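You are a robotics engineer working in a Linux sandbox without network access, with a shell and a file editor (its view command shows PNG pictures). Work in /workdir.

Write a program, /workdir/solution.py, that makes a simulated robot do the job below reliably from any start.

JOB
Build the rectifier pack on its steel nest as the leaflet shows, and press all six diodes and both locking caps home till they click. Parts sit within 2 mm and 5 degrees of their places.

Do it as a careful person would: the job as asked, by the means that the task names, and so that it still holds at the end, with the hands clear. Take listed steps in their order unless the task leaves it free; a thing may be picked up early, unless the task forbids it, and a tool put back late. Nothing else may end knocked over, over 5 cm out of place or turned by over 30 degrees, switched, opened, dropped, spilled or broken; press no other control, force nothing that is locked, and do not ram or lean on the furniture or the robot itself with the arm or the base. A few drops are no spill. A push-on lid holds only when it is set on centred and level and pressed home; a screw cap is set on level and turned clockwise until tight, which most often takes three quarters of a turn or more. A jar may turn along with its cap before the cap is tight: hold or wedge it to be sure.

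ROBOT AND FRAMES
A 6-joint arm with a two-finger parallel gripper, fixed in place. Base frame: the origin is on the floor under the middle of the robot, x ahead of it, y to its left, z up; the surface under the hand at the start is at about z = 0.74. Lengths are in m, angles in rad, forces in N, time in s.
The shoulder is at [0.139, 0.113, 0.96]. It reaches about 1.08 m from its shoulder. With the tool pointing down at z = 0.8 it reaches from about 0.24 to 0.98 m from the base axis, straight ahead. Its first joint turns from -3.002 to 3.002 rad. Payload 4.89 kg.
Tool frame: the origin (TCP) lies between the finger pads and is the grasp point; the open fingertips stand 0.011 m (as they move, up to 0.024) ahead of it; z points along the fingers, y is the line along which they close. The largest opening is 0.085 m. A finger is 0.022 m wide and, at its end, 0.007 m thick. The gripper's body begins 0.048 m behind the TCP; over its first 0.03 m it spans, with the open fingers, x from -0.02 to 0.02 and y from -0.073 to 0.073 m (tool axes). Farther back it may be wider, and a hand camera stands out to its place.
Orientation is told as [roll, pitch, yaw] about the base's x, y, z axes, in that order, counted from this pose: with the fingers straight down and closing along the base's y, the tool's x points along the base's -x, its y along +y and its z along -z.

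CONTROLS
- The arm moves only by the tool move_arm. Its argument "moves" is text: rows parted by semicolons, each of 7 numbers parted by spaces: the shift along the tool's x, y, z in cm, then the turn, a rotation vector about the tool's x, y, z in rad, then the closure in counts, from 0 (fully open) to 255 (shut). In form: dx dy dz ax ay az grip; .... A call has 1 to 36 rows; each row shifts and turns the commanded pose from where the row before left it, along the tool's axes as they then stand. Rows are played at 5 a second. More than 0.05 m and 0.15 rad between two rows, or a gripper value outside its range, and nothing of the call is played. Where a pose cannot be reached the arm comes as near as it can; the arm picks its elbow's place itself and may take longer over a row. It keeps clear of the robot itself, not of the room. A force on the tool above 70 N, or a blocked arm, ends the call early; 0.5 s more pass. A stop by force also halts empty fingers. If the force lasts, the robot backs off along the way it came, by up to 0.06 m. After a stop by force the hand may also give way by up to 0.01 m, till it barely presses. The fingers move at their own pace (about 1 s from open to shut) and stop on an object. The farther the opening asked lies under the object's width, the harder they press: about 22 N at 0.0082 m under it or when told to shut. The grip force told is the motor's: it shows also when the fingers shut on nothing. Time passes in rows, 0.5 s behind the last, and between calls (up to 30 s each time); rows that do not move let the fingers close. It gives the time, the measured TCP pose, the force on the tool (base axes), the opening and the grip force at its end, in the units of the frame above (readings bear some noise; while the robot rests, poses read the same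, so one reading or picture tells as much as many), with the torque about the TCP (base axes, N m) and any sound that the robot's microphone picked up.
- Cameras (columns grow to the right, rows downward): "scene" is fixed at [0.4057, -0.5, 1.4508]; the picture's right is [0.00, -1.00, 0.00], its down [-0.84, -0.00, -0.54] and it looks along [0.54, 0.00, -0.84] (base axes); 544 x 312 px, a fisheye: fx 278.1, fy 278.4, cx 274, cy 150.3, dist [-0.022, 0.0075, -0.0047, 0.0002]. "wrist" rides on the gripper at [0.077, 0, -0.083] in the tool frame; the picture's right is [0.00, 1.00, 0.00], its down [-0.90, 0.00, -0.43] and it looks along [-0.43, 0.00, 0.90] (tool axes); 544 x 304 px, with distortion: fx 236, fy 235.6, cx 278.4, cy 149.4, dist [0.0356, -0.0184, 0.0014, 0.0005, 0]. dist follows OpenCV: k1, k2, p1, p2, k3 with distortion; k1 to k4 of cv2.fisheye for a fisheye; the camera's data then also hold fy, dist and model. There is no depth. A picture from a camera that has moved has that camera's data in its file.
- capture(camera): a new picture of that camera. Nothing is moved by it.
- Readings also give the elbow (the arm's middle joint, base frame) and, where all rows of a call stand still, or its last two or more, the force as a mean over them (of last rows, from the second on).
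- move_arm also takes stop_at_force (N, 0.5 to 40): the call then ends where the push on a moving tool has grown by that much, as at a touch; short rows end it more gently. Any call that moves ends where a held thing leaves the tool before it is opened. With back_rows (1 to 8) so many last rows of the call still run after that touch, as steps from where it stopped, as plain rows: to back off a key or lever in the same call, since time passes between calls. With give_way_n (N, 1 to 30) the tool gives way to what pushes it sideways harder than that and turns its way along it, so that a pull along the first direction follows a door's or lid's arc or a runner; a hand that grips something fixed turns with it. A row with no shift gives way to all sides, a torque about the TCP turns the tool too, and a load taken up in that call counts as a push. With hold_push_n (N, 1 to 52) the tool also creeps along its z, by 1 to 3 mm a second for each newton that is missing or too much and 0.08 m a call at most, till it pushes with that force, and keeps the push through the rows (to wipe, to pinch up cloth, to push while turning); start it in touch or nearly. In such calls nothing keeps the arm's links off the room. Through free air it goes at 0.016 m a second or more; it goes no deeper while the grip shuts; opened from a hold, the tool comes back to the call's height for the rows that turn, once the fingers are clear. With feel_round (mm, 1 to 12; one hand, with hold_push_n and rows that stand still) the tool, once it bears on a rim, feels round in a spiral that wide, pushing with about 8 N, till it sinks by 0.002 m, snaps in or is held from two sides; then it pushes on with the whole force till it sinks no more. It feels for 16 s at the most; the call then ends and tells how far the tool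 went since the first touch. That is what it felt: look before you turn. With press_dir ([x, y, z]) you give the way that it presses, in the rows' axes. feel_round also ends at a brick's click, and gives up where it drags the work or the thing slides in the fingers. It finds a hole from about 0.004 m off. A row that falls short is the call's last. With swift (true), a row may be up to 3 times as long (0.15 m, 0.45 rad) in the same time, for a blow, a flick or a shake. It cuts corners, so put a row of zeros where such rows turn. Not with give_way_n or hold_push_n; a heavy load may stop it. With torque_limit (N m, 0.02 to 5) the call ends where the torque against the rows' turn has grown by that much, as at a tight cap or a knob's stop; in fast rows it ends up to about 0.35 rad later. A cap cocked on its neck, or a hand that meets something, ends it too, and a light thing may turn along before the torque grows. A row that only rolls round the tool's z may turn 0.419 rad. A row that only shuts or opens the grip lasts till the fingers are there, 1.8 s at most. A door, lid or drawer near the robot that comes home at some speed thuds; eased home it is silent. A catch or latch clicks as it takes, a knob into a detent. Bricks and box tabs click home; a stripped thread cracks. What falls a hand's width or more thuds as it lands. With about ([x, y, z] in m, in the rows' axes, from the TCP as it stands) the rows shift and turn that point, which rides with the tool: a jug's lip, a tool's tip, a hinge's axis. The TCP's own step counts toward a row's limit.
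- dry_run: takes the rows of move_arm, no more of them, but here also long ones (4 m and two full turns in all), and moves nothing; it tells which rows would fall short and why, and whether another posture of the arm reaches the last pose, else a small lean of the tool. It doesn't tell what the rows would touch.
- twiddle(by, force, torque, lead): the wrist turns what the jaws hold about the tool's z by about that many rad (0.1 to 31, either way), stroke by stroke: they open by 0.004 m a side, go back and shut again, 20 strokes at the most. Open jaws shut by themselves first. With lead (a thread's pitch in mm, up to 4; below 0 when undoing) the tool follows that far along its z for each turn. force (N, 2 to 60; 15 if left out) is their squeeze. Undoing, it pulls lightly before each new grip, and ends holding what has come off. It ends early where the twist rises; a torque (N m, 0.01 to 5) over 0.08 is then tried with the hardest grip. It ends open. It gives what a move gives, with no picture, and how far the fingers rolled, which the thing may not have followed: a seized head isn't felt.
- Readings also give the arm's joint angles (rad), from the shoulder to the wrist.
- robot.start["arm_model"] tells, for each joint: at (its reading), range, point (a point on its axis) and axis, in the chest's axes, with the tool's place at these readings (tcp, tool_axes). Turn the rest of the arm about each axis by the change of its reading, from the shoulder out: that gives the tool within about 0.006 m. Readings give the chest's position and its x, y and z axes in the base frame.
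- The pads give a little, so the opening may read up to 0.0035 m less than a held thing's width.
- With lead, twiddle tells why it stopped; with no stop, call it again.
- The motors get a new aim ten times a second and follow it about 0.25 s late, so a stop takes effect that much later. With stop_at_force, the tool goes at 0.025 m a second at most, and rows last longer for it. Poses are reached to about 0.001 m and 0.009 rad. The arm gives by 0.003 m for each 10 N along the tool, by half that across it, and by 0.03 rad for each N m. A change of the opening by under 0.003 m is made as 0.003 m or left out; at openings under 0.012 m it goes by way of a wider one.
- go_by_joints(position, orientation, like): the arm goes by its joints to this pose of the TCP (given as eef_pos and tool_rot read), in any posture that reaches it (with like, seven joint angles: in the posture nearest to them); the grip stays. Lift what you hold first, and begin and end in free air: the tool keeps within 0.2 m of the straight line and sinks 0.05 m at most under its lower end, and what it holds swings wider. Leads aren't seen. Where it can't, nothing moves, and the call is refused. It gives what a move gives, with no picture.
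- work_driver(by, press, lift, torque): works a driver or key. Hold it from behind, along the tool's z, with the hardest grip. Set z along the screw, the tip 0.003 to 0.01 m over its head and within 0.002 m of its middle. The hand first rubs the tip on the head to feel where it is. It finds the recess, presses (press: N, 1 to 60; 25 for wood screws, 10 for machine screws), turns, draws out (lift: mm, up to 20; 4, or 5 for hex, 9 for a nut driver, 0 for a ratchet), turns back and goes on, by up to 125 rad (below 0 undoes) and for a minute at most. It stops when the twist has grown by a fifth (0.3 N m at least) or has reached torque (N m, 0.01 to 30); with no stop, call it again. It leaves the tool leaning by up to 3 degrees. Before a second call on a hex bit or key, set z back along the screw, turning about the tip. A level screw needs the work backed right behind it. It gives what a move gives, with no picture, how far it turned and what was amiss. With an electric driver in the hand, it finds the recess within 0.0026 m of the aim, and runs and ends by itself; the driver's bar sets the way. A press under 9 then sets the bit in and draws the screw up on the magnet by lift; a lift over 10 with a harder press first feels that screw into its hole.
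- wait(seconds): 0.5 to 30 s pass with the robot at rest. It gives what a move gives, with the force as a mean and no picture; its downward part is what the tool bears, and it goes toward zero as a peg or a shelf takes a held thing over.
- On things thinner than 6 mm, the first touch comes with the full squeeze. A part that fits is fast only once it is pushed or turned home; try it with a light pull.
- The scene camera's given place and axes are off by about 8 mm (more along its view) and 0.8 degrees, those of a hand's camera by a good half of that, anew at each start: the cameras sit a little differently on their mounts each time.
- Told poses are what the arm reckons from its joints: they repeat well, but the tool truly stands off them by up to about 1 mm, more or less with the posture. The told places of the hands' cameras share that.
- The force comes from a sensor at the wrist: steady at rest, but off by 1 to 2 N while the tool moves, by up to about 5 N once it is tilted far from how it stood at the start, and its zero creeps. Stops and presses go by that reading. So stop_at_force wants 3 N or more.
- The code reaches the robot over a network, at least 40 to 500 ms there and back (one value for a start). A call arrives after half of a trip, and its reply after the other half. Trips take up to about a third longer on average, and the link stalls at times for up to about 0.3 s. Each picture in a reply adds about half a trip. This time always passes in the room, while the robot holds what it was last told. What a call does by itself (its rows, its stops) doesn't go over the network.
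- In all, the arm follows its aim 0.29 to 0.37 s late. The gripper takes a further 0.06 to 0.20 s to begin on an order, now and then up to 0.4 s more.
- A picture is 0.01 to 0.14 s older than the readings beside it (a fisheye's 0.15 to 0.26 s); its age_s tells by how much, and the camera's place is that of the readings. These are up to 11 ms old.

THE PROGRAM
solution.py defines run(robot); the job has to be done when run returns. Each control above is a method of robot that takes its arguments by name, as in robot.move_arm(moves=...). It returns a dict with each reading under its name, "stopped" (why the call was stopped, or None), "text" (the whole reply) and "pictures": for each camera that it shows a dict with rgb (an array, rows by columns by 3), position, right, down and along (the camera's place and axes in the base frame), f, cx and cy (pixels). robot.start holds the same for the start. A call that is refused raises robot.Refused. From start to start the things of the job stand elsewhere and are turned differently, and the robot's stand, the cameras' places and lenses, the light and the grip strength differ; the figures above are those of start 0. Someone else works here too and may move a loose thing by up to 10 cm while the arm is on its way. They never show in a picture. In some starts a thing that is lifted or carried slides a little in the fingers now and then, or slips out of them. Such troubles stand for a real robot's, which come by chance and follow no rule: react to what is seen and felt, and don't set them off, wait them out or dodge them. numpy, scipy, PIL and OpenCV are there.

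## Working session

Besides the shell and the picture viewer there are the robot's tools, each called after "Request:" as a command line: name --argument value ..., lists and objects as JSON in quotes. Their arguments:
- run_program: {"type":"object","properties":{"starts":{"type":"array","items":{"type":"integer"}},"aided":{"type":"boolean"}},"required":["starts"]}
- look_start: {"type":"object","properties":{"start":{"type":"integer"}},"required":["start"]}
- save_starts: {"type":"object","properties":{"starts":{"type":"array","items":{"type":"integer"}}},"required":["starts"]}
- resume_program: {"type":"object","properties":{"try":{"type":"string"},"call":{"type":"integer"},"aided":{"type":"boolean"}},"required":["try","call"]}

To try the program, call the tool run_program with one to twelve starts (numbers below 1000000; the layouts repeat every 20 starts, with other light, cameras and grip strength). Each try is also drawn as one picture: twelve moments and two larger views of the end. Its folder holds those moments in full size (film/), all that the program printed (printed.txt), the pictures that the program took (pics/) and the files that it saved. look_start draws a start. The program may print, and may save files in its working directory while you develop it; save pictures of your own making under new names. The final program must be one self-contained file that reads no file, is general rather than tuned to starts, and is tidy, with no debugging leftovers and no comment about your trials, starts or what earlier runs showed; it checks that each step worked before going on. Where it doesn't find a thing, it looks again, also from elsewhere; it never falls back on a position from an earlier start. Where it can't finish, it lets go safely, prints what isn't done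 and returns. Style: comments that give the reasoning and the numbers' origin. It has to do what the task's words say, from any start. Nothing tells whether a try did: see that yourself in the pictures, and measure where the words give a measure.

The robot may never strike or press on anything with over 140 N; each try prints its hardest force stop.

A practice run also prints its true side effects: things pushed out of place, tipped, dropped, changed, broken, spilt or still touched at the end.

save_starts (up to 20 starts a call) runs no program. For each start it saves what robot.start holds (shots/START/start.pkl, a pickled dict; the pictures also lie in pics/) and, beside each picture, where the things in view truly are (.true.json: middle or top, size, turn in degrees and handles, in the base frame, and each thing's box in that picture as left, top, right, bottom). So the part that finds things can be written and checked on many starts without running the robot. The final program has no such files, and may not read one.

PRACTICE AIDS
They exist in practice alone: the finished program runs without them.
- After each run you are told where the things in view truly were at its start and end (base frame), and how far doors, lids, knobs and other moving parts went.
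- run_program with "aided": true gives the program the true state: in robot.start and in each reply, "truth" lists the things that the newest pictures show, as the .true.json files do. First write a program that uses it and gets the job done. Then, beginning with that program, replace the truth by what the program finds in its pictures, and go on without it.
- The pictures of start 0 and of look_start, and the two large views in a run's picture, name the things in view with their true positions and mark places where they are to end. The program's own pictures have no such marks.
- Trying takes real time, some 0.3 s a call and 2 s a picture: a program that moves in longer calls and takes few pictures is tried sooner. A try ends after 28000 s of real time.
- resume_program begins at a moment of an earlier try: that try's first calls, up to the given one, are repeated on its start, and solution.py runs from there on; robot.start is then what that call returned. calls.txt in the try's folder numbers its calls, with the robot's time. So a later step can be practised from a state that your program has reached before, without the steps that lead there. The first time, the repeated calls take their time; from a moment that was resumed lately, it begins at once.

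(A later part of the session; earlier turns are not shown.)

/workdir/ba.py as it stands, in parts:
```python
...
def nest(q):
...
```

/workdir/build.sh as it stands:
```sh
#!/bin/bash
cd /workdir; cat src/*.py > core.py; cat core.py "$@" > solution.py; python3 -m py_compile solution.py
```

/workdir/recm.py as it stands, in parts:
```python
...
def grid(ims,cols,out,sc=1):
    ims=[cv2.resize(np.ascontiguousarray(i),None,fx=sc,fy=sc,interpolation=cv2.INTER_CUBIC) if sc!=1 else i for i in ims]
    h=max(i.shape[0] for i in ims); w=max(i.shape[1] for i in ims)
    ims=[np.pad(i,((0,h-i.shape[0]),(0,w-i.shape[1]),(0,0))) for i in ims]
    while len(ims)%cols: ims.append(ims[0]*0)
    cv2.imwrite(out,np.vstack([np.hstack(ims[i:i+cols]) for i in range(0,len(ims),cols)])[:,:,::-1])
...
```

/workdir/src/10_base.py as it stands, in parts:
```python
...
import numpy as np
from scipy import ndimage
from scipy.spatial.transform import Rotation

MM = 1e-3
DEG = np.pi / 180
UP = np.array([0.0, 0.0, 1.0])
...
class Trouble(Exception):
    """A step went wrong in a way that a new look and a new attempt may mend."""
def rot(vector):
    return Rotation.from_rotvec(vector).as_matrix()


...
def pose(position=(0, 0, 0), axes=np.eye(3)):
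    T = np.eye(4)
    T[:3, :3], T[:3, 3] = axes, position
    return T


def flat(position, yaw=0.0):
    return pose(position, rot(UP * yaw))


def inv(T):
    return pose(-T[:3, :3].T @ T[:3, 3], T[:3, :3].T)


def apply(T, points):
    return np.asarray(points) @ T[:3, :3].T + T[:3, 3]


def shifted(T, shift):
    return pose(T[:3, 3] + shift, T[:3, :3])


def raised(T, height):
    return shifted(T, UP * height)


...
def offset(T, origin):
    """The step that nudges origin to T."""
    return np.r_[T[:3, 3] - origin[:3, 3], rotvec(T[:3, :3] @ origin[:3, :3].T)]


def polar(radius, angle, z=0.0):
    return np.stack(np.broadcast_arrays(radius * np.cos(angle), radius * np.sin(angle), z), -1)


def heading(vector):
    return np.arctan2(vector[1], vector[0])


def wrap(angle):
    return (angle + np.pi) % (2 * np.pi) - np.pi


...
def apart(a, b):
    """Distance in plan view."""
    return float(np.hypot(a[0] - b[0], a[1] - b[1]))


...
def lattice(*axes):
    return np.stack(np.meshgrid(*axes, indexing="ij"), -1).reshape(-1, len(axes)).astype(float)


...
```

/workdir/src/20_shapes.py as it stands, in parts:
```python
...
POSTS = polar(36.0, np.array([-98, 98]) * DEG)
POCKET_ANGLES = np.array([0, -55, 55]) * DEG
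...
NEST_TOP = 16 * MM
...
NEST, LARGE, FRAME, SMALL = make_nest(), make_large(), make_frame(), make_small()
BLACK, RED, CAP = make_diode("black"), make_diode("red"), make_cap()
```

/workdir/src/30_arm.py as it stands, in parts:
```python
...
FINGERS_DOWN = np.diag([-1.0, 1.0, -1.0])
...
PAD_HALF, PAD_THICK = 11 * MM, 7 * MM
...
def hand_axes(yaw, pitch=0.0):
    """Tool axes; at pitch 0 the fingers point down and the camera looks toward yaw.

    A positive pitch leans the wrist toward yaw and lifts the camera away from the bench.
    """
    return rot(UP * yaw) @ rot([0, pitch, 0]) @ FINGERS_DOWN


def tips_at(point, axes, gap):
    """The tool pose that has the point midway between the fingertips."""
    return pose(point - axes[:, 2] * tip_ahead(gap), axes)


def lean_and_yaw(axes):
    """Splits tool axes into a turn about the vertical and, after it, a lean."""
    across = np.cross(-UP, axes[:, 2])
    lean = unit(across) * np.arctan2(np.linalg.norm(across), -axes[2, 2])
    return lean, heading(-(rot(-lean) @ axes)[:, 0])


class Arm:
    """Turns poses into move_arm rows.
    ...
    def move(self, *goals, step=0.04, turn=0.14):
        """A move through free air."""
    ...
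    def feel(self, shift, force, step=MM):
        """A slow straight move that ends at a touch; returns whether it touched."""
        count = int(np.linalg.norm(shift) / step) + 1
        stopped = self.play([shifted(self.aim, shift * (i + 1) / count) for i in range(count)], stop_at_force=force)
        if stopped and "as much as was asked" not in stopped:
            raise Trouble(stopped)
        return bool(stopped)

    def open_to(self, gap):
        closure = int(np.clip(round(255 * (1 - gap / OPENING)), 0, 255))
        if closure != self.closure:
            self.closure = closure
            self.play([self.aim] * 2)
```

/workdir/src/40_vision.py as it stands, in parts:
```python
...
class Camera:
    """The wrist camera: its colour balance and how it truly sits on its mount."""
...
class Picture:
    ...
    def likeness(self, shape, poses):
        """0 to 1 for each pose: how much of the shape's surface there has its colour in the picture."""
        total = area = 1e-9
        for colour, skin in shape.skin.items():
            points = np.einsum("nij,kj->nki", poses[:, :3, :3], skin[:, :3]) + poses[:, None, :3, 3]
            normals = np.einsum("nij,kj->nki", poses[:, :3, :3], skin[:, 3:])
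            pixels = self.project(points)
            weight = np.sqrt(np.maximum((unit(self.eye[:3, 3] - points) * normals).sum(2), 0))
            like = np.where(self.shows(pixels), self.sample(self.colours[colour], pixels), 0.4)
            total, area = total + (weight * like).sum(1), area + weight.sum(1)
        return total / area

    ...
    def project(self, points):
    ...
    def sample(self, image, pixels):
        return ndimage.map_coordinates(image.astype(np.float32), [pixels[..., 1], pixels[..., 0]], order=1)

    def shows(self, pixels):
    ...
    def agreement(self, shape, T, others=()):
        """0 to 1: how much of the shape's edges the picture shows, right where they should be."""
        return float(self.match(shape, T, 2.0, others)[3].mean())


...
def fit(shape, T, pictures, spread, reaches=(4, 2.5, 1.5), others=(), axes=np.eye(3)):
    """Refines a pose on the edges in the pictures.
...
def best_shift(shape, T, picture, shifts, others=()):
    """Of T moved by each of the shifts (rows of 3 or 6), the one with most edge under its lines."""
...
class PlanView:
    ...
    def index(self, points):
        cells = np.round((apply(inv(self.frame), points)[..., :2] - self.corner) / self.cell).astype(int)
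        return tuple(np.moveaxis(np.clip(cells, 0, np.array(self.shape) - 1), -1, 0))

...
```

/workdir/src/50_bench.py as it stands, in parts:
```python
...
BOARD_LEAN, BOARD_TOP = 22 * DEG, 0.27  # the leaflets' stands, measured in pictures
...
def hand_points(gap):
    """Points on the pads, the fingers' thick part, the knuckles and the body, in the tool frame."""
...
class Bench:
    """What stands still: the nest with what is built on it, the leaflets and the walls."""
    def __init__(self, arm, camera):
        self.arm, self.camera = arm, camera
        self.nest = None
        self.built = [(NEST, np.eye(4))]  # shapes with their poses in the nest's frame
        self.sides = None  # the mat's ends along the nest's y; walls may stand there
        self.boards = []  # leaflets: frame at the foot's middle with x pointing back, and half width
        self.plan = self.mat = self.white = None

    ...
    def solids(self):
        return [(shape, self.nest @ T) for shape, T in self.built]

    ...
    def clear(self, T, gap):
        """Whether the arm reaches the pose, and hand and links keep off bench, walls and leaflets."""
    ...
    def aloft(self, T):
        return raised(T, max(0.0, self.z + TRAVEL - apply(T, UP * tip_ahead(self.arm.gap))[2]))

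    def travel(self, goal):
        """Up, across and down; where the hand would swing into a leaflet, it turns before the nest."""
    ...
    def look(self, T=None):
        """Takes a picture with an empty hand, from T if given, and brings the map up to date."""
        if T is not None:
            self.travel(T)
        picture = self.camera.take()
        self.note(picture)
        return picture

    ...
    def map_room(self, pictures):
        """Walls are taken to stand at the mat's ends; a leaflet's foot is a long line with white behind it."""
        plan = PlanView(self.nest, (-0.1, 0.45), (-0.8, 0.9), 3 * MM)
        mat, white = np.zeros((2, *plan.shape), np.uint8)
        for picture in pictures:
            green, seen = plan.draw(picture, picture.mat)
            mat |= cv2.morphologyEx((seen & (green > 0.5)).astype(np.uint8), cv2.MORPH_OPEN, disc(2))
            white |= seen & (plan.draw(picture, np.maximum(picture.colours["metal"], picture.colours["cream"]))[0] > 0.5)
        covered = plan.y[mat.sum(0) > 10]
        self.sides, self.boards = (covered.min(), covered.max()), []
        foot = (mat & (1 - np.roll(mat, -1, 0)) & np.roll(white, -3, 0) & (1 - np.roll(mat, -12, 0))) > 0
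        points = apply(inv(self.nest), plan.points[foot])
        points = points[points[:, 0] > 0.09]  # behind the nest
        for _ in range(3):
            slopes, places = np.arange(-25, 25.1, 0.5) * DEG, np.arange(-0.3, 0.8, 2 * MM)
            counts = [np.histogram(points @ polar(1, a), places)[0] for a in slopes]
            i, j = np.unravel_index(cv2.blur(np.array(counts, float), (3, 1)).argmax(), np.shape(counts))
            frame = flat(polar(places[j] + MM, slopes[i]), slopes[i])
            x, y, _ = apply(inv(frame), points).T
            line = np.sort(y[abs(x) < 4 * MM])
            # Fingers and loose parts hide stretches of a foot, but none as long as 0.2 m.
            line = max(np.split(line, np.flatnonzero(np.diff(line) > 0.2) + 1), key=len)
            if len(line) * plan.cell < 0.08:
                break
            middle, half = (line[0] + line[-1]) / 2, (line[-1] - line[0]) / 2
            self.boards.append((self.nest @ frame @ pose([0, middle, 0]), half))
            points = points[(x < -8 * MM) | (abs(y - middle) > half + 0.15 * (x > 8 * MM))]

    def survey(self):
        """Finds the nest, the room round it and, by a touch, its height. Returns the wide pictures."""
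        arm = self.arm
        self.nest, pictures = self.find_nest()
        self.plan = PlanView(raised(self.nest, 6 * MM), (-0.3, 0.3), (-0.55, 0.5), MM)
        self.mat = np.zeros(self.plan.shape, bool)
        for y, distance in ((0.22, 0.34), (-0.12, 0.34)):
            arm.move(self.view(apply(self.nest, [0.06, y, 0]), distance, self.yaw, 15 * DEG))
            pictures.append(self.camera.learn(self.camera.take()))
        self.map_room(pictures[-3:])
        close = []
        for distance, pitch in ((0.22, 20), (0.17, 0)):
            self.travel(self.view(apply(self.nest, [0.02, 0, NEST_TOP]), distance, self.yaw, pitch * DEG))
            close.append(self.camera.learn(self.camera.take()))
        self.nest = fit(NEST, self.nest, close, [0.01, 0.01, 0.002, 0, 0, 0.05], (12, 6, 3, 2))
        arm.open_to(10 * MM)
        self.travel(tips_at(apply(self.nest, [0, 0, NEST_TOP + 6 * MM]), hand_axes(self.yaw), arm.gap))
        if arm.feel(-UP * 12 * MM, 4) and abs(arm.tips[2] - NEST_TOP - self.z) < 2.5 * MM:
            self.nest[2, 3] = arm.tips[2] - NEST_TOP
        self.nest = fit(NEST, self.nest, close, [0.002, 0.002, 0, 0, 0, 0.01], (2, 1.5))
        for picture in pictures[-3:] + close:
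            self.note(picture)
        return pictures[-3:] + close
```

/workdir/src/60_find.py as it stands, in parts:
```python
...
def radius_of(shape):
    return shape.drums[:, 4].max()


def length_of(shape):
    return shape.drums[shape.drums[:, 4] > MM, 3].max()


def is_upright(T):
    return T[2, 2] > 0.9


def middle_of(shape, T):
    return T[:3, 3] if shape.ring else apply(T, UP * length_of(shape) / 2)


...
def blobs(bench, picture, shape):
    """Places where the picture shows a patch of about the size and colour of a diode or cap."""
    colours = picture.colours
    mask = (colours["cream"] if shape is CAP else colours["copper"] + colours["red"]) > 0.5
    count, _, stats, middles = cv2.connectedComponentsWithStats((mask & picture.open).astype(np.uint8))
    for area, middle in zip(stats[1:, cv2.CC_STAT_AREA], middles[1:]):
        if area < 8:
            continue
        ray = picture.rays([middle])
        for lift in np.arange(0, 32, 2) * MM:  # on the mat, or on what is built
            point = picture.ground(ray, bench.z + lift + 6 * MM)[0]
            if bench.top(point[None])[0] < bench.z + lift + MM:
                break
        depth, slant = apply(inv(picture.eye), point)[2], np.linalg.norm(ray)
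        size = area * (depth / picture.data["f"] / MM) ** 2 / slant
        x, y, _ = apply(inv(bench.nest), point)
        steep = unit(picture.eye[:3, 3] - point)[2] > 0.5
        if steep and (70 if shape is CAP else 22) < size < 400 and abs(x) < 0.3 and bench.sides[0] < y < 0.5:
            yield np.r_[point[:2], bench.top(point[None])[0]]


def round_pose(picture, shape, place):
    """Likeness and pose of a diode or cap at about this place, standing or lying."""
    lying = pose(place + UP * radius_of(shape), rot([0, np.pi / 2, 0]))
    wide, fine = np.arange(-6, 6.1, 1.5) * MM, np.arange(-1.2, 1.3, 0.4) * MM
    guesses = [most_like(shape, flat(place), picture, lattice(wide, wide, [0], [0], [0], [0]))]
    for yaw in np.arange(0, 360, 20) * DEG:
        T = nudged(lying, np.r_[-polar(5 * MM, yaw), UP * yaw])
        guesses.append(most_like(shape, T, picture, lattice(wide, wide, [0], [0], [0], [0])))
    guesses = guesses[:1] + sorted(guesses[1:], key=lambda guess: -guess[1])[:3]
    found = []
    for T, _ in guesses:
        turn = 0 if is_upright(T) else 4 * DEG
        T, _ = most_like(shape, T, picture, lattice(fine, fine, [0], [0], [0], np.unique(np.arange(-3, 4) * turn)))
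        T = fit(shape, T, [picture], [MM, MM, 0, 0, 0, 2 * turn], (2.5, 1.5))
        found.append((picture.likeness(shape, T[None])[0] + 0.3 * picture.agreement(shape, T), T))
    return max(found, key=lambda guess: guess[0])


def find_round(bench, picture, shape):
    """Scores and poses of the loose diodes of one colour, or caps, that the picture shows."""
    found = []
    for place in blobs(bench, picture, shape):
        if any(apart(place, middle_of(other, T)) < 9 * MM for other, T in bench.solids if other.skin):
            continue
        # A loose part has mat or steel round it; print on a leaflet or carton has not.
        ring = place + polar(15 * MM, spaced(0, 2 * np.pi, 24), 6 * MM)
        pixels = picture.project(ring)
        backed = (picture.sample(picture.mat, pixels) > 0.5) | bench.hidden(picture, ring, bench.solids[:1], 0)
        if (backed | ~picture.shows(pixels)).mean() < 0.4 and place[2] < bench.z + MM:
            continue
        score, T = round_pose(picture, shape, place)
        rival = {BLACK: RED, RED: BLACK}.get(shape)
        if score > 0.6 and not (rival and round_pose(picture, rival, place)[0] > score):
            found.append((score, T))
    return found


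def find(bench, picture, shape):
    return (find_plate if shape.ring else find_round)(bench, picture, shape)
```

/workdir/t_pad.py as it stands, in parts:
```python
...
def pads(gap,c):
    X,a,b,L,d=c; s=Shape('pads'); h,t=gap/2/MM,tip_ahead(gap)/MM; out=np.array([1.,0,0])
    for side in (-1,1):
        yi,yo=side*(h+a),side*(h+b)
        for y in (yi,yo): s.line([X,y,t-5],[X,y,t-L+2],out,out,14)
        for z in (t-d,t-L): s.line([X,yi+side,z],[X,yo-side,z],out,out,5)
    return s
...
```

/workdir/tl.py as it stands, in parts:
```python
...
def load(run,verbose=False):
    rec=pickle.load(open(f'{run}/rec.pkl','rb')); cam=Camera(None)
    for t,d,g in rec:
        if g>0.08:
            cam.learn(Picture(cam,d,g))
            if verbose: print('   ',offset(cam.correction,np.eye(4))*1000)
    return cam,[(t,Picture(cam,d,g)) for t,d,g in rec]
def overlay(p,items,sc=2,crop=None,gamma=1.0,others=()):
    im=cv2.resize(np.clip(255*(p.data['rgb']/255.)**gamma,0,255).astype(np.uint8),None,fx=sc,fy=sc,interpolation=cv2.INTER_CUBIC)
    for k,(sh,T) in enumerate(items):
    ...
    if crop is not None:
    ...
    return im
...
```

View /workdir/v/a.png

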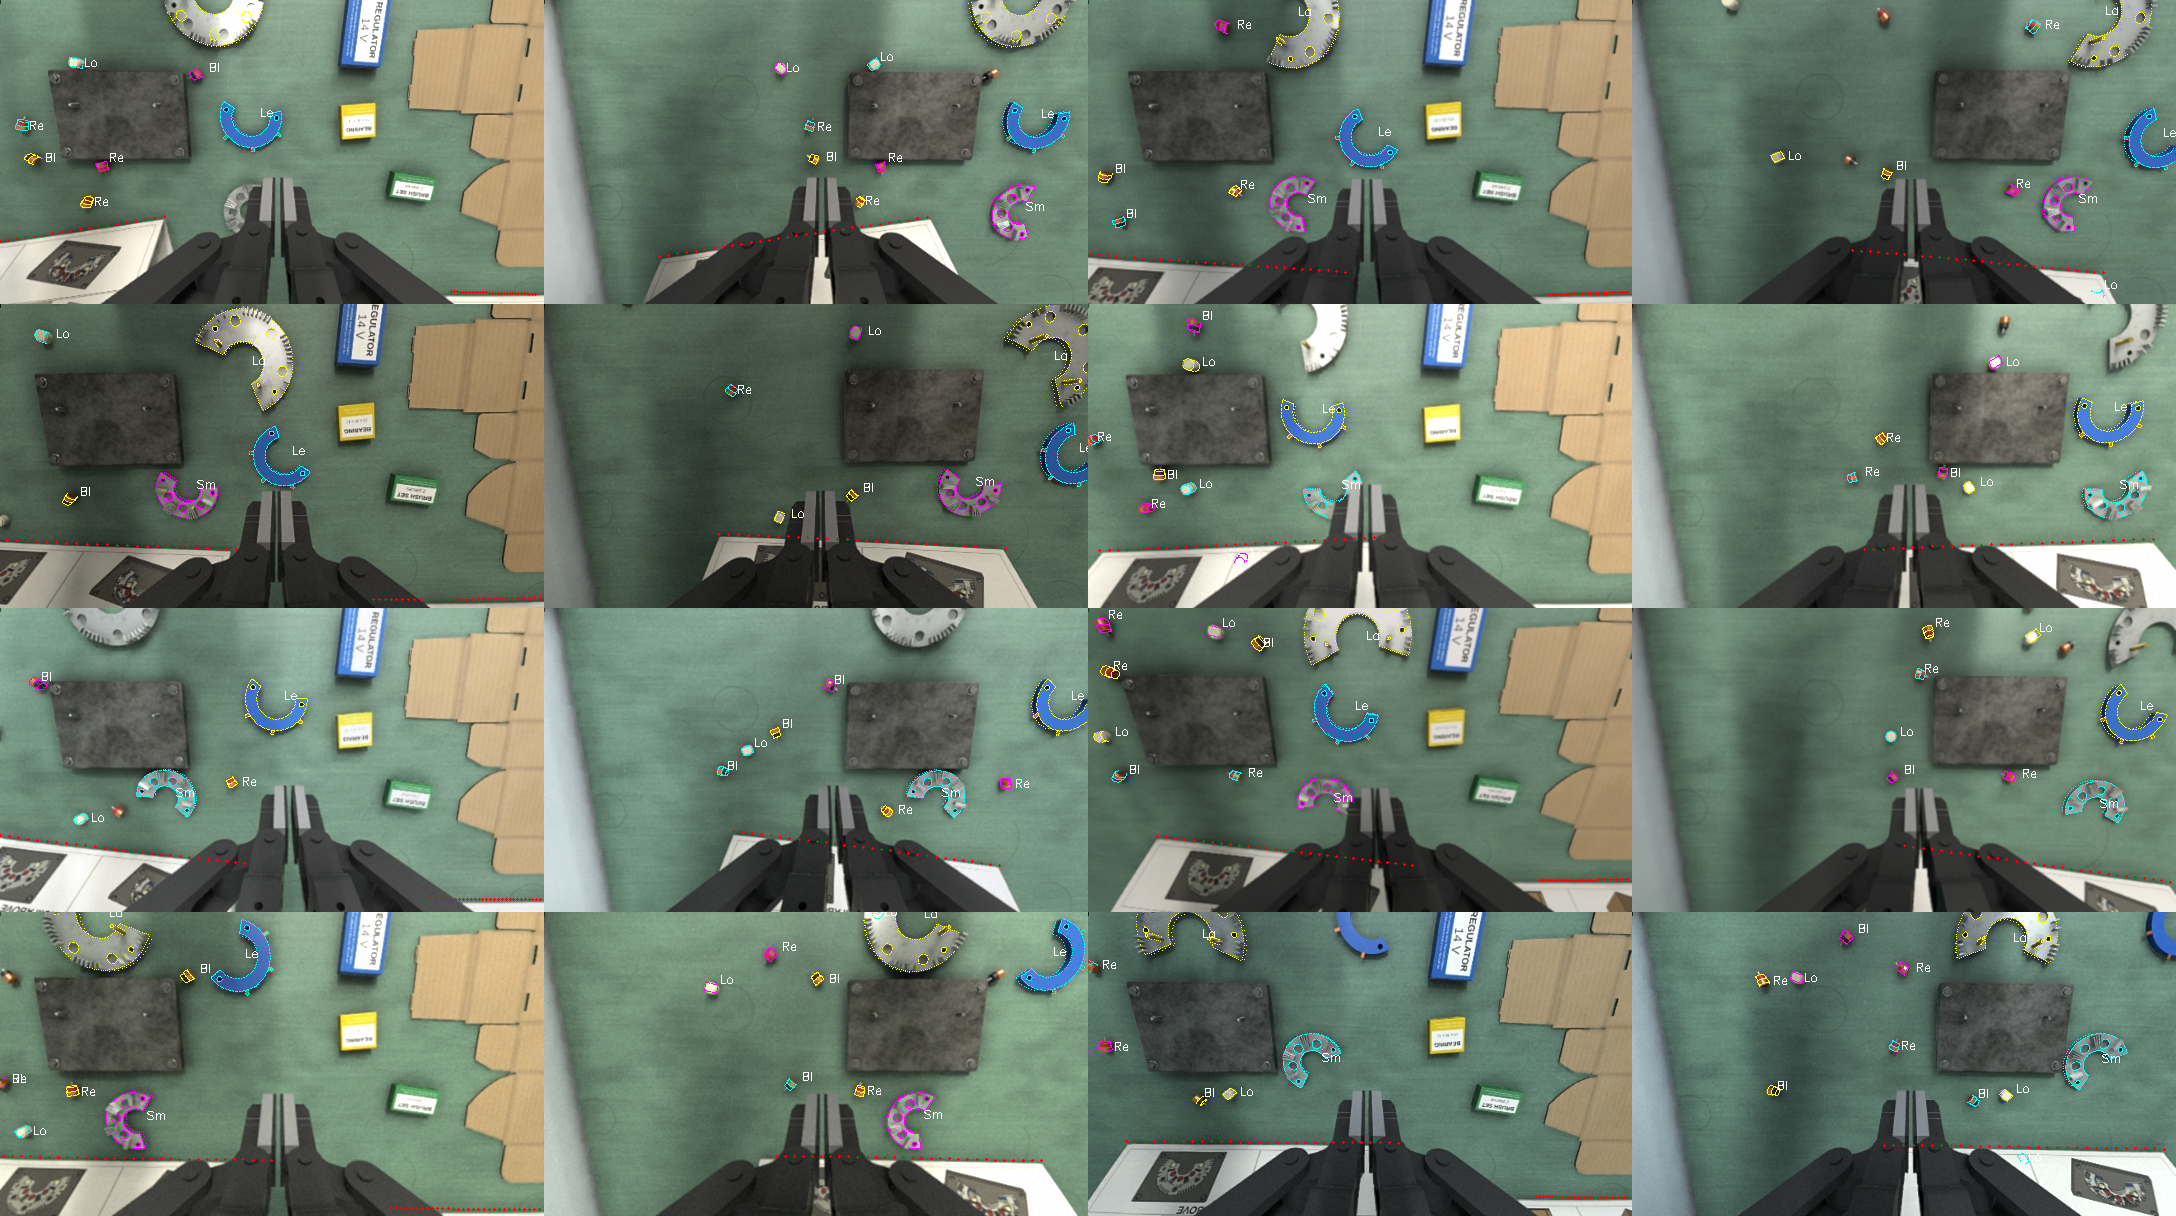

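```bash
cd /workdir && python3 - <<'EOF'
s=open('src/40_vision.py').read()
s=s.replace('''        return ndimage.map_coordinates(image.astype(np.float32), [pixels[..., 1], pixels[..., 0]], order=1)
''','''        if pixels.size == 0:
            return np.zeros(pixels.shape[:-1])
        rows = pixels.astype(np.float32).reshape(-1, *pixels.shape[-2:])
        return cv2.remap(image.astype(np.float32, copy=False), rows, None, cv2.INTER_LINEAR).reshape(pixels.shape[:-1])
''')
s=s.replace('''            points = np.einsum("nij,kj->nki", poses[:, :3, :3], skin[:, :3]) + poses[:, None, :3, 3]
            normals = np.einsum("nij,kj->nki", poses[:, :3, :3], skin[:, 3:])
''','''            axes = poses[:, :3, :3].transpose(0, 2, 1)
            points, normals = skin[:, :3] @ axes + poses[:, None, :3, 3], skin[:, 3:] @ axes
''')
open('src/40_vision.py','w').write(s)
s=open('src/10_base.py').read()
s=s.replace("from scipy import ndimage\n","")
open('src/10_base.py','w').write(s)
s=open('src/50_bench.py').read()
a=s.index("            line = np.sort(y[abs(x) < 4 * MM])"); b=s.index("    def survey(self):")
s=s[:a]+'''            line = y[abs(x) < 4 * MM]
            if len(line) * plan.cell < 0.06:
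                break
            # The fingers hide stretches of a foot, so it counts as going on until mat shows behind it.
            along = np.arange(-1.2, 1.2, plan.cell)
            ends = along[mat[plan.index(apply(self.nest @ frame, lattice([12 * MM], along, [0])))] > 0]
            ends = np.r_[along[0], ends, along[-1]]
            k = np.histogram(line, ends)[0].argmax()
            middle, half = (ends[k] + ends[k + 1]) / 2, (ends[k + 1] - ends[k]) / 2
            self.boards.append((self.nest @ frame @ pose([0, middle, 0]), half))
            points = points[(x < -8 * MM) | (abs(y - middle) > half + 0.15 * (x > 8 * MM))]

    def on_board(self, picture, point):
        """Whether a leaflet stands between the camera and this point."""
        for frame, half in self.boards:
            eye, far = apply(inv(frame), [picture.eye[:3, 3], point])
            front = np.array([-np.cos(BOARD_LEAN), 0, np.sin(BOARD_LEAN)])
            if far @ front < 0 < eye @ front:
                crossing = eye + (far - eye) * (eye @ front) / ((eye - far) @ front)
                if abs(crossing[1]) < half + 10 * MM:
                    return True
        return False

'''+s[b:]
s=s.replace("self.plan = self.mat = self.white = None","self.plan = self.mat = None  # the map: where bare mat was last seen")
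open('src/50_bench.py','w').write(s)
s=open('src/60_find.py').read()
s=s.replace('''        if steep and (70 if shape is CAP else 22) < size < 400 and abs(x) < 0.3 and bench.sides[0] < y < 0.5:
''','''        on_bench = abs(x) < 0.3 and bench.sides[0] < y < 0.5 and not bench.on_board(picture, point)
        if steep and on_bench and (70 if shape is CAP else 22) < size < 400:
''')
s=s.replace('''        found.append((picture.likeness(shape, T[None])[0] + 0.3 * picture.agreement(shape, T), T))
''','''        score = picture.likeness(shape, T[None])[0] + 0.3 * picture.agreement(shape, T)
        found.append((score + 0.12 * (shape is CAP and is_upright(T)), T))
''').replace("score > 0.6 and not","score > 0.55 and not")
open('src/60_find.py','w').write(s)
EOF
cat > src/70_job.py <<'EOF'


# ---------------------------------------------------------------- handling

TIPS_UP = 1.3 * MM  # fingertips over the underside of a plate or a lying part
GRIP_HEIGHT = {BLACK: 9.5 * MM, RED: 9.5 * MM, CAP: 6.5 * MM}  # fingertips over an upright part's underside
TILT = 62 * DEG
POCKET_DEPTH = 4 * MM


class Grip:
    """A way to hold a part: the tool's pose, the part's pose in the tool and its width between the pads."""

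    def __init__(self, shape, T, tips, yaw, width, cost=0.0):
        self.shape, self.width, self.cost = shape, width, cost
        self.tool = tips_at(tips, hand_axes(yaw), width)
        self.held = inv(self.tool) @ T
        self.opening = width + 10 * MM

    def tool_for(self, T):
        """The tool's pose that has the held part at T."""
        return T @ inv(self.held)


def grips_for(shape, T):
    if shape.ring:  # across the ring; the flat inner pad meets the hollow side with both its edges
        inner, outer, half, _ = shape.ring
        near, last = np.sqrt(inner ** 2 - PAD_HALF ** 2), half - np.arcsin((PAD_HALF + 3 * MM) / inner)
        tabs = shape.boxes[np.hypot(*shape.boxes[:, :2].T) > outer, 3]
        return [Grip(shape, T, apply(T, polar((near + outer) / 2, angle, TIPS_UP)),
                     heading(T[:3, 0]) + angle + side * np.pi / 2, outer - near, abs(angle))
                for angle in np.arange(-80, 80.1, 2.5) * DEG for side in (-1, 1)
                if abs(angle) < last and (abs(tabs - angle) * outer > PAD_HALF + 4 * MM).all()]
    width = 2 * radius_of(shape)
    if abs(T[2, 2]) > 0.9:
        foot = np.r_[T[:2, 3], min(T[2, 3], apply(T, UP * length_of(shape))[2])]
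        width = width if shape is CAP else 11 * MM
        return [Grip(shape, T, foot + UP * GRIP_HEIGHT[shape], yaw, width) for yaw in np.arange(0, 360, 15) * DEG]
    # Lying: the camera on the side of the top, and the underside 2 mm past the pads' edge, lets it be stood up.
    yaw, low = heading(-T[:3, 2]), UP * (TIPS_UP - radius_of(shape))
    return [Grip(shape, T, apply(T, UP * (PAD_HALF + 2 * MM)) + low, yaw, width)] + [
        Grip(shape, T, apply(T, UP * along) + low, yaw + turn, width, 20.0)
        for along in np.array([-3, 1, 5, 9]) * MM for turn in (0, np.pi)]


class Job:
    def __init__(self, robot):
        self.arm = Arm(robot)
        self.camera = Camera(self.arm)
        self.bench = Bench(self.arm, self.camera)
        self.sightings = {}

    # -- finding

    def remember(self, picture, shapes):
        for shape in shapes:
            known = self.sightings.setdefault(shape, [])
            for _, T in sorted(find(self.bench, picture, shape), key=lambda found: -found[0]):
                if all(apart(middle_of(shape, T), middle_of(shape, other)) > 20 * MM for other in known):
                    known.append(T)

    def seek(self, shape):
        """Where such a part was last seen; if nowhere, the bench is searched."""
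        bench = self.bench
        for x, y, distance in ((0, 0, 0.3), (-0.1, -0.2, 0.3), (-0.1, 0.2, 0.3), (0.13, -0.22, 0.3), (0.13, 0.15, 0.3),
                               (0.13, -0.04, 0.25), (-0.17, 0, 0.25), (0, -0.33, 0.25), (0, 0.35, 0.3)):
            if self.sightings.get(shape):
                break
            self.arm.open_to(5 * MM)
            view = bench.view(apply(bench.nest, [x, y, 0]), distance, bench.yaw, 15 * DEG)
            self.remember(bench.look(view), [shape])
        if not self.sightings.get(shape):
            raise Trouble(f"no loose {shape.name} is to be seen")
        return self.sightings[shape].pop(0)

    def choose_grip(self, shape, T, picture, seat):
        """The grip with most room for the fingers, where the part lies and, for a plate, where it goes."""
        bench = self.bench
        relief, best = bench.relief(picture, [(shape, T)]), (-np.inf, None)
        now = lean_and_yaw(self.arm.aim[:3, :3])[1]
        for grip in grips_for(shape, T):
            if not (bench.clear(grip.tool, grip.opening) and bench.clear(bench.aloft(grip.tool), grip.opening)):
                continue
            gaps = grip.width + np.array([11, 8, 5]) * MM
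            rooms = [min(relief.room(apply(grip.tool, hand_points(gap))), (gap - grip.width) / 2) for gap in gaps]
            grip.opening, room = gaps[np.argmax(rooms)], min(max(rooms), 4 * MM)
            if shape.ring:
                there = grip.tool_for(seat)
                if not bench.clear(there, grip.opening):
                    continue
                room = min(room, 2 * relief.room(apply(there, hand_points(grip.width + 5 * MM))))
            yaw = heading(-grip.tool[:3, 0])
            score = room / MM - 20 * (room < MM) - grip.cost - 0.5 * abs(wrap(yaw - now)) - 0.2 * abs(wrap(yaw - bench.yaw))
            best = max(best, (score, grip), key=lambda choice: choice[0])
        return best[1]

    def approach(self, shape, T, seat):
        """Goes above the part and looks, until the hand is right over the grip that the last look suggests."""
        arm, bench, picture = self.arm, self.bench, None
        for _ in range(6):
            grip = self.choose_grip(shape, T, picture or self.imagined(shape, T), seat)
            if grip is None and picture:
                raise Trouble(f"the hand has no room at the {shape.name}")
            if grip is None:
                hover = bench.view(middle_of(shape, T), 0.2, bench.yaw, 0)
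            else:
                hover, step = bench.aloft(grip.tool), offset(bench.aloft(grip.tool), arm.aim)
                if picture and np.hypot(*step[:2]) < 12 * MM and np.linalg.norm(step[3:]) < 25 * DEG:
                    return grip
                bench.travel(hover)
                arm.open_to(grip.opening)
            picture = bench.look(None if grip else hover)
            found = [found for _, found in find(bench, picture, shape)]
            if not found:
                raise Trouble(f"the {shape.name} is not where it was")
            T = min(found, key=lambda found: apart(found[:3, 3], T[:3, 3]))
        raise Trouble(f"the {shape.name} doesn't stay in its place")

    def imagined(self, shape, T):
        return None

    def pick(self, shape, T, seat):
        arm, bench = self.arm, self.bench
        grip = self.approach(shape, T, seat)
        T = grip.tool @ grip.held
        arm.open_to(grip.opening)
        arm.move(raised(grip.tool, 30 * MM))
        if arm.feel(-UP * 30 * MM, 5, 2.5 * MM) and arm.pose[2, 3] - grip.tool[2, 3] > 1.5 * MM:
            raise Trouble(f"a finger came down on something beside the {shape.name}")
        arm.open_to(0)
        if not -4 * MM < arm.gap - grip.width < 2.5 * MM:
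            raise Trouble(f"the fingers missed the {shape.name}")
        grip.held = inv(arm.pose) @ T
        if not shape.ring:
            grip.held[1, 3] = 0  # the pads centre it
        arm.move(bench.aloft(arm.aim), step=0.02)
        return grip

    def inspect(self, grip, picture):
        """Measures the held part's pose in the tool."""
        shape, axes = grip.shape, picture.tool[:3, :3]
        T = picture.tool @ grip.held
        if shape.ring:
            slides = lattice(np.arange(-4, 4.1) * MM, np.arange(-2, 2.1) * MM, [0], [0], [0], np.arange(-4, 4.1) * DEG)
            T = best_shift(shape, T, picture, slides @ np.kron(np.eye(2), axes).T)
            T = fit(shape, T, [picture], [2 * MM, MM, MM, DEG, DEG, 2 * DEG], axes=axes)
        else:
            T = fit(shape, T, [picture], [MM, 0.3 * MM, 0.2 * MM, DEG, 2 * DEG, 0], (3, 2, 1.5), axes=axes)
        grip.held = inv(picture.tool) @ T
        return T

    def free_spot(self, grip):
        """The tool's pose for standing the held part up on bare mat near the nest."""
        bench = self.bench
        relief, points = bench.relief(), hand_points(grip.width + 16 * MM)
        spots = apply(bench.nest, lattice(np.arange(-0.17, 0.12, 0.01), np.arange(-0.3, 0.25, 0.01), [0]))
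        around = relief.room(spots[:, None] + UP * MM)
        spots, around = spots[around > 15 * MM], around[around > 15 * MM]
        choices = []
        for turn in (90, 75, 60):
            swing = self.arm.swing(tips_at(apply(bench.nest, [-0.1, 0.25, 0]), FINGERS_DOWN, 0))
            axes = hand_axes(swing + turn * DEG, TILT)
            part = pose((0, 0, 0), axes) @ grip.held
            rim = (radius_of(grip.shape) - MM) * np.hypot(*part[:2, 2])
            tool = pose(UP * rim - part[:3, 3], axes)
            room = np.minimum(relief.room(spots[:, None] + apply(tool, points)) * 2, around)
            score = np.minimum(room, 45 * MM) - 0.1 * np.linalg.norm(spots - apply(bench.nest, [-0.1, 0, 0]), axis=1)
            choices += [(s - (90 - turn) * 0.1 * MM, shifted(tool, spot)) for s, spot, r in zip(score, spots, room) if r > 8 * MM]
        for _, T in sorted(choices, key=lambda choice: -choice[0]):
            if bench.clear(T, grip.opening) and bench.clear(bench.aloft(T), grip.opening):
                return T
        raise Trouble("no room to stand a part up")

    def set_down(self, grip, tool):
        """Lowers the held part onto the bench and lets go."""
        arm = self.arm
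        self.bench.travel(raised(tool, 6 * MM))
        arm.feel(-UP * 6.5 * MM, 3, 0.7 * MM)
        T = arm.pose @ grip.held
        arm.open_to(grip.width + 14 * MM)
        arm.move(raised(arm.aim, 30 * MM), step=0.015)
        return T

    def fetch(self, shape, seat):
        """Ends with such a part in the hand, the right way up."""
        T = self.seek(shape)
        for _ in range(6):
            grip = self.pick(shape, T, seat)
            T = grip.tool @ grip.held
            if shape.ring or is_upright(T):
                return grip
            self.inspect(grip, self.camera.take())
            tool = self.free_spot(grip)
            if grip.cost > 0:
                place = (tool @ grip.held)[:3, 3]
                T = pose(np.r_[place[:2], self.bench.z + radius_of(shape)], rot(UP * (self.bench.yaw + 1.25 * np.pi - heading(T[:3, 2]))) @ T[:3, :3])
                T = self.set_down(grip, grip.tool_for(T))
            else:
                T = flat([*self.set_down(grip, tool)[:2, 3], self.bench.z])
        raise Trouble(f"the {shape.name} won't stand up")

    # -- building

    def refit(self, index, pictures, others=(), spread=MM):
        """Measures a built part anew."""
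        shape, T = self.bench.solids[index]
        rest = [solid for k, solid in enumerate(self.bench.solids) if k > index] + list(others)
        return fit(shape, T, pictures, [spread, spread, 0, 0, 0, spread / 0.1], (3, 2, 1.5), rest)

    def put(self, grip, base, place, entry):
        """Lowers the held part onto its place on the built part number base; entry is where they first meet."""
        arm, bench, shape = self.arm, self.bench, grip.shape
        under = bench.solids[base][1]

        def goal():
            seat = under @ place
            if shape.ring:
                return grip.tool_for(seat)
            tool = pose((0, 0, 0), hand_axes(bench.yaw))
            return shifted(tool, seat[:3, 3] - (tool @ grip.held)[:3, 3])

        bench.travel(raised(goal(), entry + (4 if shape.ring else 12) * MM))
        picture = self.camera.take()
        T = self.inspect(grip, picture)
        under = self.refit(base, [picture], [(shape, T)], 0.5 * MM)
        arm.move(raised(goal(), entry + 2 * MM))
        self.camera.take()
        arm.feel(-UP * (entry + 3 * MM), 8)
        self.camera.take()
        left = arm.pose[2, 3] - goal()[2, 3]
        print("left", left / MM, offset(arm.pose, goal()) * 1000)
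        arm.open_to(grip.width + 6 * MM)
        arm.move(bench.aloft(arm.aim), step=0.015)
        bench.built.append((shape, inv(bench.nest) @ under @ place))

    def look_at_pack(self):
        bench = self.bench
        self.arm.open_to(5 * MM)
        return bench.look(bench.view(apply(bench.nest, [0.035, 0, 0.025]), 0.16, bench.yaw, 10 * DEG))

    def press(self, index):
        arm, bench = self.arm, self.bench
        shape, T = bench.solids[index]
        arm.open_to(0 if shape is CAP else 4.5 * MM)
        tool = tips_at(apply(T, UP * length_of(shape)), hand_axes(bench.yaw), arm.gap)
        bench.travel(raised(tool, 12 * MM))
        arm.feel(-UP * 14 * MM, 4)
        arm.sounds = ""
        for _ in range(12):
            print("press", (arm.pose[2, 3] - tool[2, 3]) / MM, arm.force)
            if "click" in arm.sounds:
                break
            arm.feel(-UP * 2 * MM, 40)
        print(arm.reading["text"])
        arm.move(raised(tool, 20 * MM))

    def add(self, shape, base, place, entry):
        grip = self.fetch(shape, self.bench.solids[base][1] @ place)
        self.put(grip, base, place, entry)
        picture = self.look_at_pack()
        last = len(self.bench.built) - 1
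        if shape.ring:
            self.bench.built[last] = (shape, inv(self.bench.nest) @ self.refit(last, [picture]))
        else:
            self.press(last)
            self.look_at_pack()
        return last

    def build(self):
        for picture in self.bench.survey()[:3]:
            self.remember(picture, [LARGE, FRAME, SMALL, BLACK, RED, CAP])
        large = self.add(LARGE, 0, pose(UP * NEST_TOP), 12 * MM)
        for angle in POCKET_ANGLES:
            self.add(BLACK, large, pose(polar(52 * MM, angle, 6 * MM - POCKET_DEPTH)), POCKET_DEPTH)
        self.add(FRAME, large, pose(UP * 6 * MM), 22 * MM)
        small = self.add(SMALL, large, pose(UP * 14 * MM), 14 * MM)
        for angle in POCKET_ANGLES:
            self.add(RED, small, pose(polar(29 * MM, angle, 6 * MM - POCKET_DEPTH)), POCKET_DEPTH)
        for post in POSTS:
            self.add(CAP, large, pose(post * MM + UP * 20 * MM), 8 * MM)


def run(robot):
    Job(robot).build()
EOF
cat > dev/log.py <<'EOF'


# ---- development logging
import pickle, traceback, time
np.set_printoptions(suppress=True, precision=2, linewidth=200)
LOG = dict(pics=[], marks=[], calls=0, out=[])
_print = print
def print(*a):
    LOG['out'].append(' '.join(str(x) for x in a))
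def _who():
    return '/'.join(f.name for f in traceback.extract_stack()[:-2] if f.name not in ('run','_run','wrapped','<module>','build','add','look'))[-60:]
_take = Camera.take
def take(self):
    p = _take(self); p.index = len(LOG['pics']); LOG['pics'].append((_who(), p.data, p.gap))
    LOG['cam'] = (self.correction, self.gains); LOG['calls'] += 1
    print(f"[{LOG['calls']}] pic {p.index} {_who()[-40:]}")
    return p
Camera.take = take
def _wrap(cls, name, show):
    f = getattr(cls, name) if cls else globals()[name]
    def wrapped(*a, **k):
        r = f(*a, **k); show(r, *a, **k); return r
    if cls: setattr(cls, name, wrapped)
    else: globals()[name] = wrapped
def _mark(p, shape, T):
    if hasattr(p, 'index'): LOG['marks'].append((p.index, shape.name, T))
def _rel(T):
    L = inv(LOG['job'].bench.nest) @ T
    return f"{np.round(L[:3,3]/MM,1)} yaw {heading(L[:3,0])/DEG:.1f} z {np.round(L[:3,2],2)}"
def _find(r, bench, p, shape):
    for s, T in r: _mark(p, shape, T); print(f"   found {shape.name} {s:.2f} {_rel(T)}")
_wrap(None, 'find', _find)
class Spy:
    def __init__(self, robot): self.r = robot; self.start = robot.start; self.Refused = robot.Refused
    def capture(self, **k): return self.r.capture(**k)
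    def __getattr__(self, n):
        def call(**k):
            r = getattr(self.r, n)(**k); LOG['calls'] += 1
            job = LOG['job']; b = job.bench
            extra = {x: k[x] for x in k if x != 'moves'}
            t = str(r['text']); snd = [l for l in t.replace('. ', '\n').split('\n') if 'sound' in l.lower() or 'hear' in l.lower() or 'click' in l.lower() or 'thud' in l.lower()]
            where = ''
            if b.nest is not None and 'eef_pos' in r:
                job.arm.reading = r; where = np.round(apply(inv(b.nest), job.arm.tips) / MM, 1)
            print(f"[{LOG['calls']}] {n[:4]} {_who()[-36:]} {extra or ''} tips {where} gap {r.get('finger_gap',0)/MM:.1f} F {np.round(r.get('wrist_force',0),1)} {(r['stopped'] or '')[:150]} {snd or ''}")
            return r
        return call
_init = Job.__init__
def init(self, robot):
    LOG['job'] = self; _init(self, robot)
Job.__init__ = init
_inspect = Job.inspect
def inspect(self, grip, p):
    before = grip.held; r = _inspect(self, grip, p); T = p.tool @ grip.held; _mark(p, grip.shape, T)
    d = offset(grip.held, before)
    print(f"   held {grip.shape.name} moved {np.round(d[:3]/MM,2)} {np.round(d[3:]/DEG,1)} agree {p.agreement(grip.shape,T):.2f} like {p.likeness(grip.shape,T[None])[0] if grip.shape.skin else 0:.2f}")
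    return r
Job.inspect = inspect
def _refit(T, self, index, pictures, *a, **k):
    shape, before = self.bench.solids[index]
    for p in pictures: _mark(p, shape, T)
    print(f"   refit {shape.name} {_rel(T)} agree {pictures[0].agreement(shape,T):.2f}")
_wrap(Job, 'refit', _refit)
def _grip(g, self, shape, *a):
    print('   grip', None if g is None else f"{_rel(g.tool)} open {g.opening/MM:.1f} cost {g.cost:.2f}")
_wrap(Job, 'choose_grip', _grip)
_run = run
def run(robot):
    t0 = time.time()
    try: _run(Spy(robot))
    except Exception: _print(traceback.format_exc()[-700:])
    finally:
        b = LOG.pop('job').bench
        LOG['bench'] = (b.nest, [(s.name, T) for s, T in b.built], b.sides, b.boards)
        open('log.txt', 'w').write('\n'.join(LOG['out'])); pickle.dump(LOG, open('log.pkl', 'wb'))
        _print('real s', round(time.time() - t0), 'cpu', round(time.process_time()), 'pics', len(LOG['pics']))
EOF
cat >> tl.py <<'EOF'
SH={s.name:s for s in (NEST,LARGE,FRAME,SMALL,BLACK,RED,CAP)}
def runlog(run):
    L=pickle.load(open(f'runs/{run}/log.pkl','rb')); cam=Camera(None); cam.correction,cam.gains=L['cam']
    b=Bench(None,cam); b.nest,built,b.sides,b.boards=L['bench']; b.built=[(SH[n],T) for n,T in built]
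    return L,b,lambda i: Picture(cam,*L['pics'][i][1:])
EOF
cat > show.py <<'EOF'
from tl import *
# show.py run idx,idx cols scale [halfw halfh]
L,b,P=runlog(sys.argv[1]); ims=[]
idx=[]
for part in sys.argv[2].split(','):
    a=part.split('-'); idx+=list(range(int(a[0]),min(int(a[-1])+1,len(L['pics']))))
cols=int(sys.argv[3]); sc=float(sys.argv[4])
for i in idx:
    p=P(i); crop=None
    if len(sys.argv)>5:
        u,v=p.project(apply(p.tool,UP*0.024)); w,h=int(sys.argv[5]),int(sys.argv[6]); v-=int(sys.argv[7]) if len(sys.argv)>7 else 10; crop=(u-w,v-h,u+w,v+h)
    im=overlay(p,[(SH[n],T) for k,n,T in L['marks'] if k==i],sc,crop,0.8).copy()
    cv2.putText(im,f"{i} {L['pics'][i][0][-22:]}",(3,14),0,0.5,(255,255,255),1); ims.append(im)
recm.grid(ims,cols,'v/a.png')
EOF
./build.sh dev/log.py
```

```text
(no output)
```

Request:
run_program --starts '[8]'

```text
start 8: the program ran to its end; ended at 198 s after 104 calls; force stops 0; side effects: none; picture: runs/010_start8/film.png
truly, at the start (base frame, m): large heat sink middle [0.655, 0.171, 0.754], turned -98.0 degrees; lead frame middle [0.826, 0.204, 0.744], turned -71.0 degrees; small heat sink middle [0.667, 0.005, 0.747], turned -5.0 degrees; black diode middle [0.887, -0.118, 0.746], turned -139.0 degrees; black diode middle [0.864, -0.282, 0.746], turned 142.0 degrees; black diode middle [0.641, 0.066, 0.746], turned 90.0 degrees; red diode middle [0.777, -0.225, 0.746], turned 173.0 degrees; red diode middle [0.91, -0.017, 0.746], turned -29.0 degrees; red diode middle [0.849, -0.08, 0.746], turned -148.0 degrees; locking cap middle [0.669, -0.091, 0.746], turned -162.0 degrees; locking cap middle [0.612, -0.252, 0.746], turned -87.0 degrees
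truly, at the end (base frame, m): large heat sink middle [0.797, 0.03, 0.77], turned -90.0 degrees; lead frame middle [0.826, 0.204, 0.744], turned -71.0 degrees; small heat sink middle [0.667, 0.005, 0.747], turned -5.0 degrees; black diode middle [0.757, 0.17, 0.75], turned 110.0 degrees; black diode middle [0.864, -0.282, 0.746], turned 142.0 degrees; red diode middle [0.777, -0.225, 0.746], turned 173.0 degrees; red diode middle [0.849, -0.08, 0.746], turned -148.0 degrees; locking cap middle [0.669, -0.091, 0.746], turned -162.0 degrees; locking cap middle [0.612, -0.252, 0.746], turned -87.0 degrees; bearing carton middle [0.802, 0.355, 0.748], turned -85.0 degrees; regulator carton middle [0.687, 0.355, 0.75], turned -4.0 degrees; brown mailer right inner wall middle [0.733, 0.462, 0.741], turned to 0.0 degrees (shut 90.0, open 0.0); brush carton middle [0.897, 0.44, 0.748], turned -98.0 degrees; rectifier leaflet middle [1.04, -0.008, 0.873], turned -91.0 degrees; brown mailer right wall top middle [0.733, 0.499, 0.741], turned to 0.0 degrees (shut 90.0, open 0.0); brown mailer right outer wall middle [0.733, 0.537, 0.741], turned to -0.0 degrees (shut 90.0, open 0.0)
truly, parts that move: brown mailer right inner wall turns from 90 (shut) to 0 (open) degrees: 0 at the start, 0 to 0 on the way, 0 at the end; brown mailer right wall top turns from 90 (shut) to 0 (open) degrees: 0 at the start, 0 to 0 on the way, 0 at the end; brown mailer right outer wall turns from 90 (shut) to 0 (open) degrees: -0 at the start, -0 to -0 on the way, -0 at the end; brown mailer right front ear turns from 90 (shut) to 0 (open) degrees: -0 at the start, -0 to -0 on the way, -0 at the end
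    Job(robot).build()
    ~~~~~~~~~~~~~~~~^^
  File "solution.py", line 1418, in build
    self.add(BLACK, large, pose(polar(52 * MM, angle, 6 * MM - POCKET_DEPTH)), POCKET_DEPTH)
    ~~~~~~~~^^^^^^^^^^^^^^^^^^^^^^^^^^^^^^^^^^^^^^^^^^^^^^^^^^^^^^^^^^^^^^^^^^^^^^^^^^^^^^^^
  File "solution.py", line 1402, in add
    grip = self.fetch(shape, self.bench.solids[base][1] @ place)
  File "solution.py", line 1332, in fetch
    grip = self.pick(shape, T, seat)
  File "solution.py", line 1268, in pick
    grip = self.approach(shape, T, seat)
  File "solution.py", line 1259, in approach
    raise Trouble(f"the {shape.name} is not where it was")
<run_path>.Trouble: the black diode is not where it was

real s 144 cpu 20 pics 24
```

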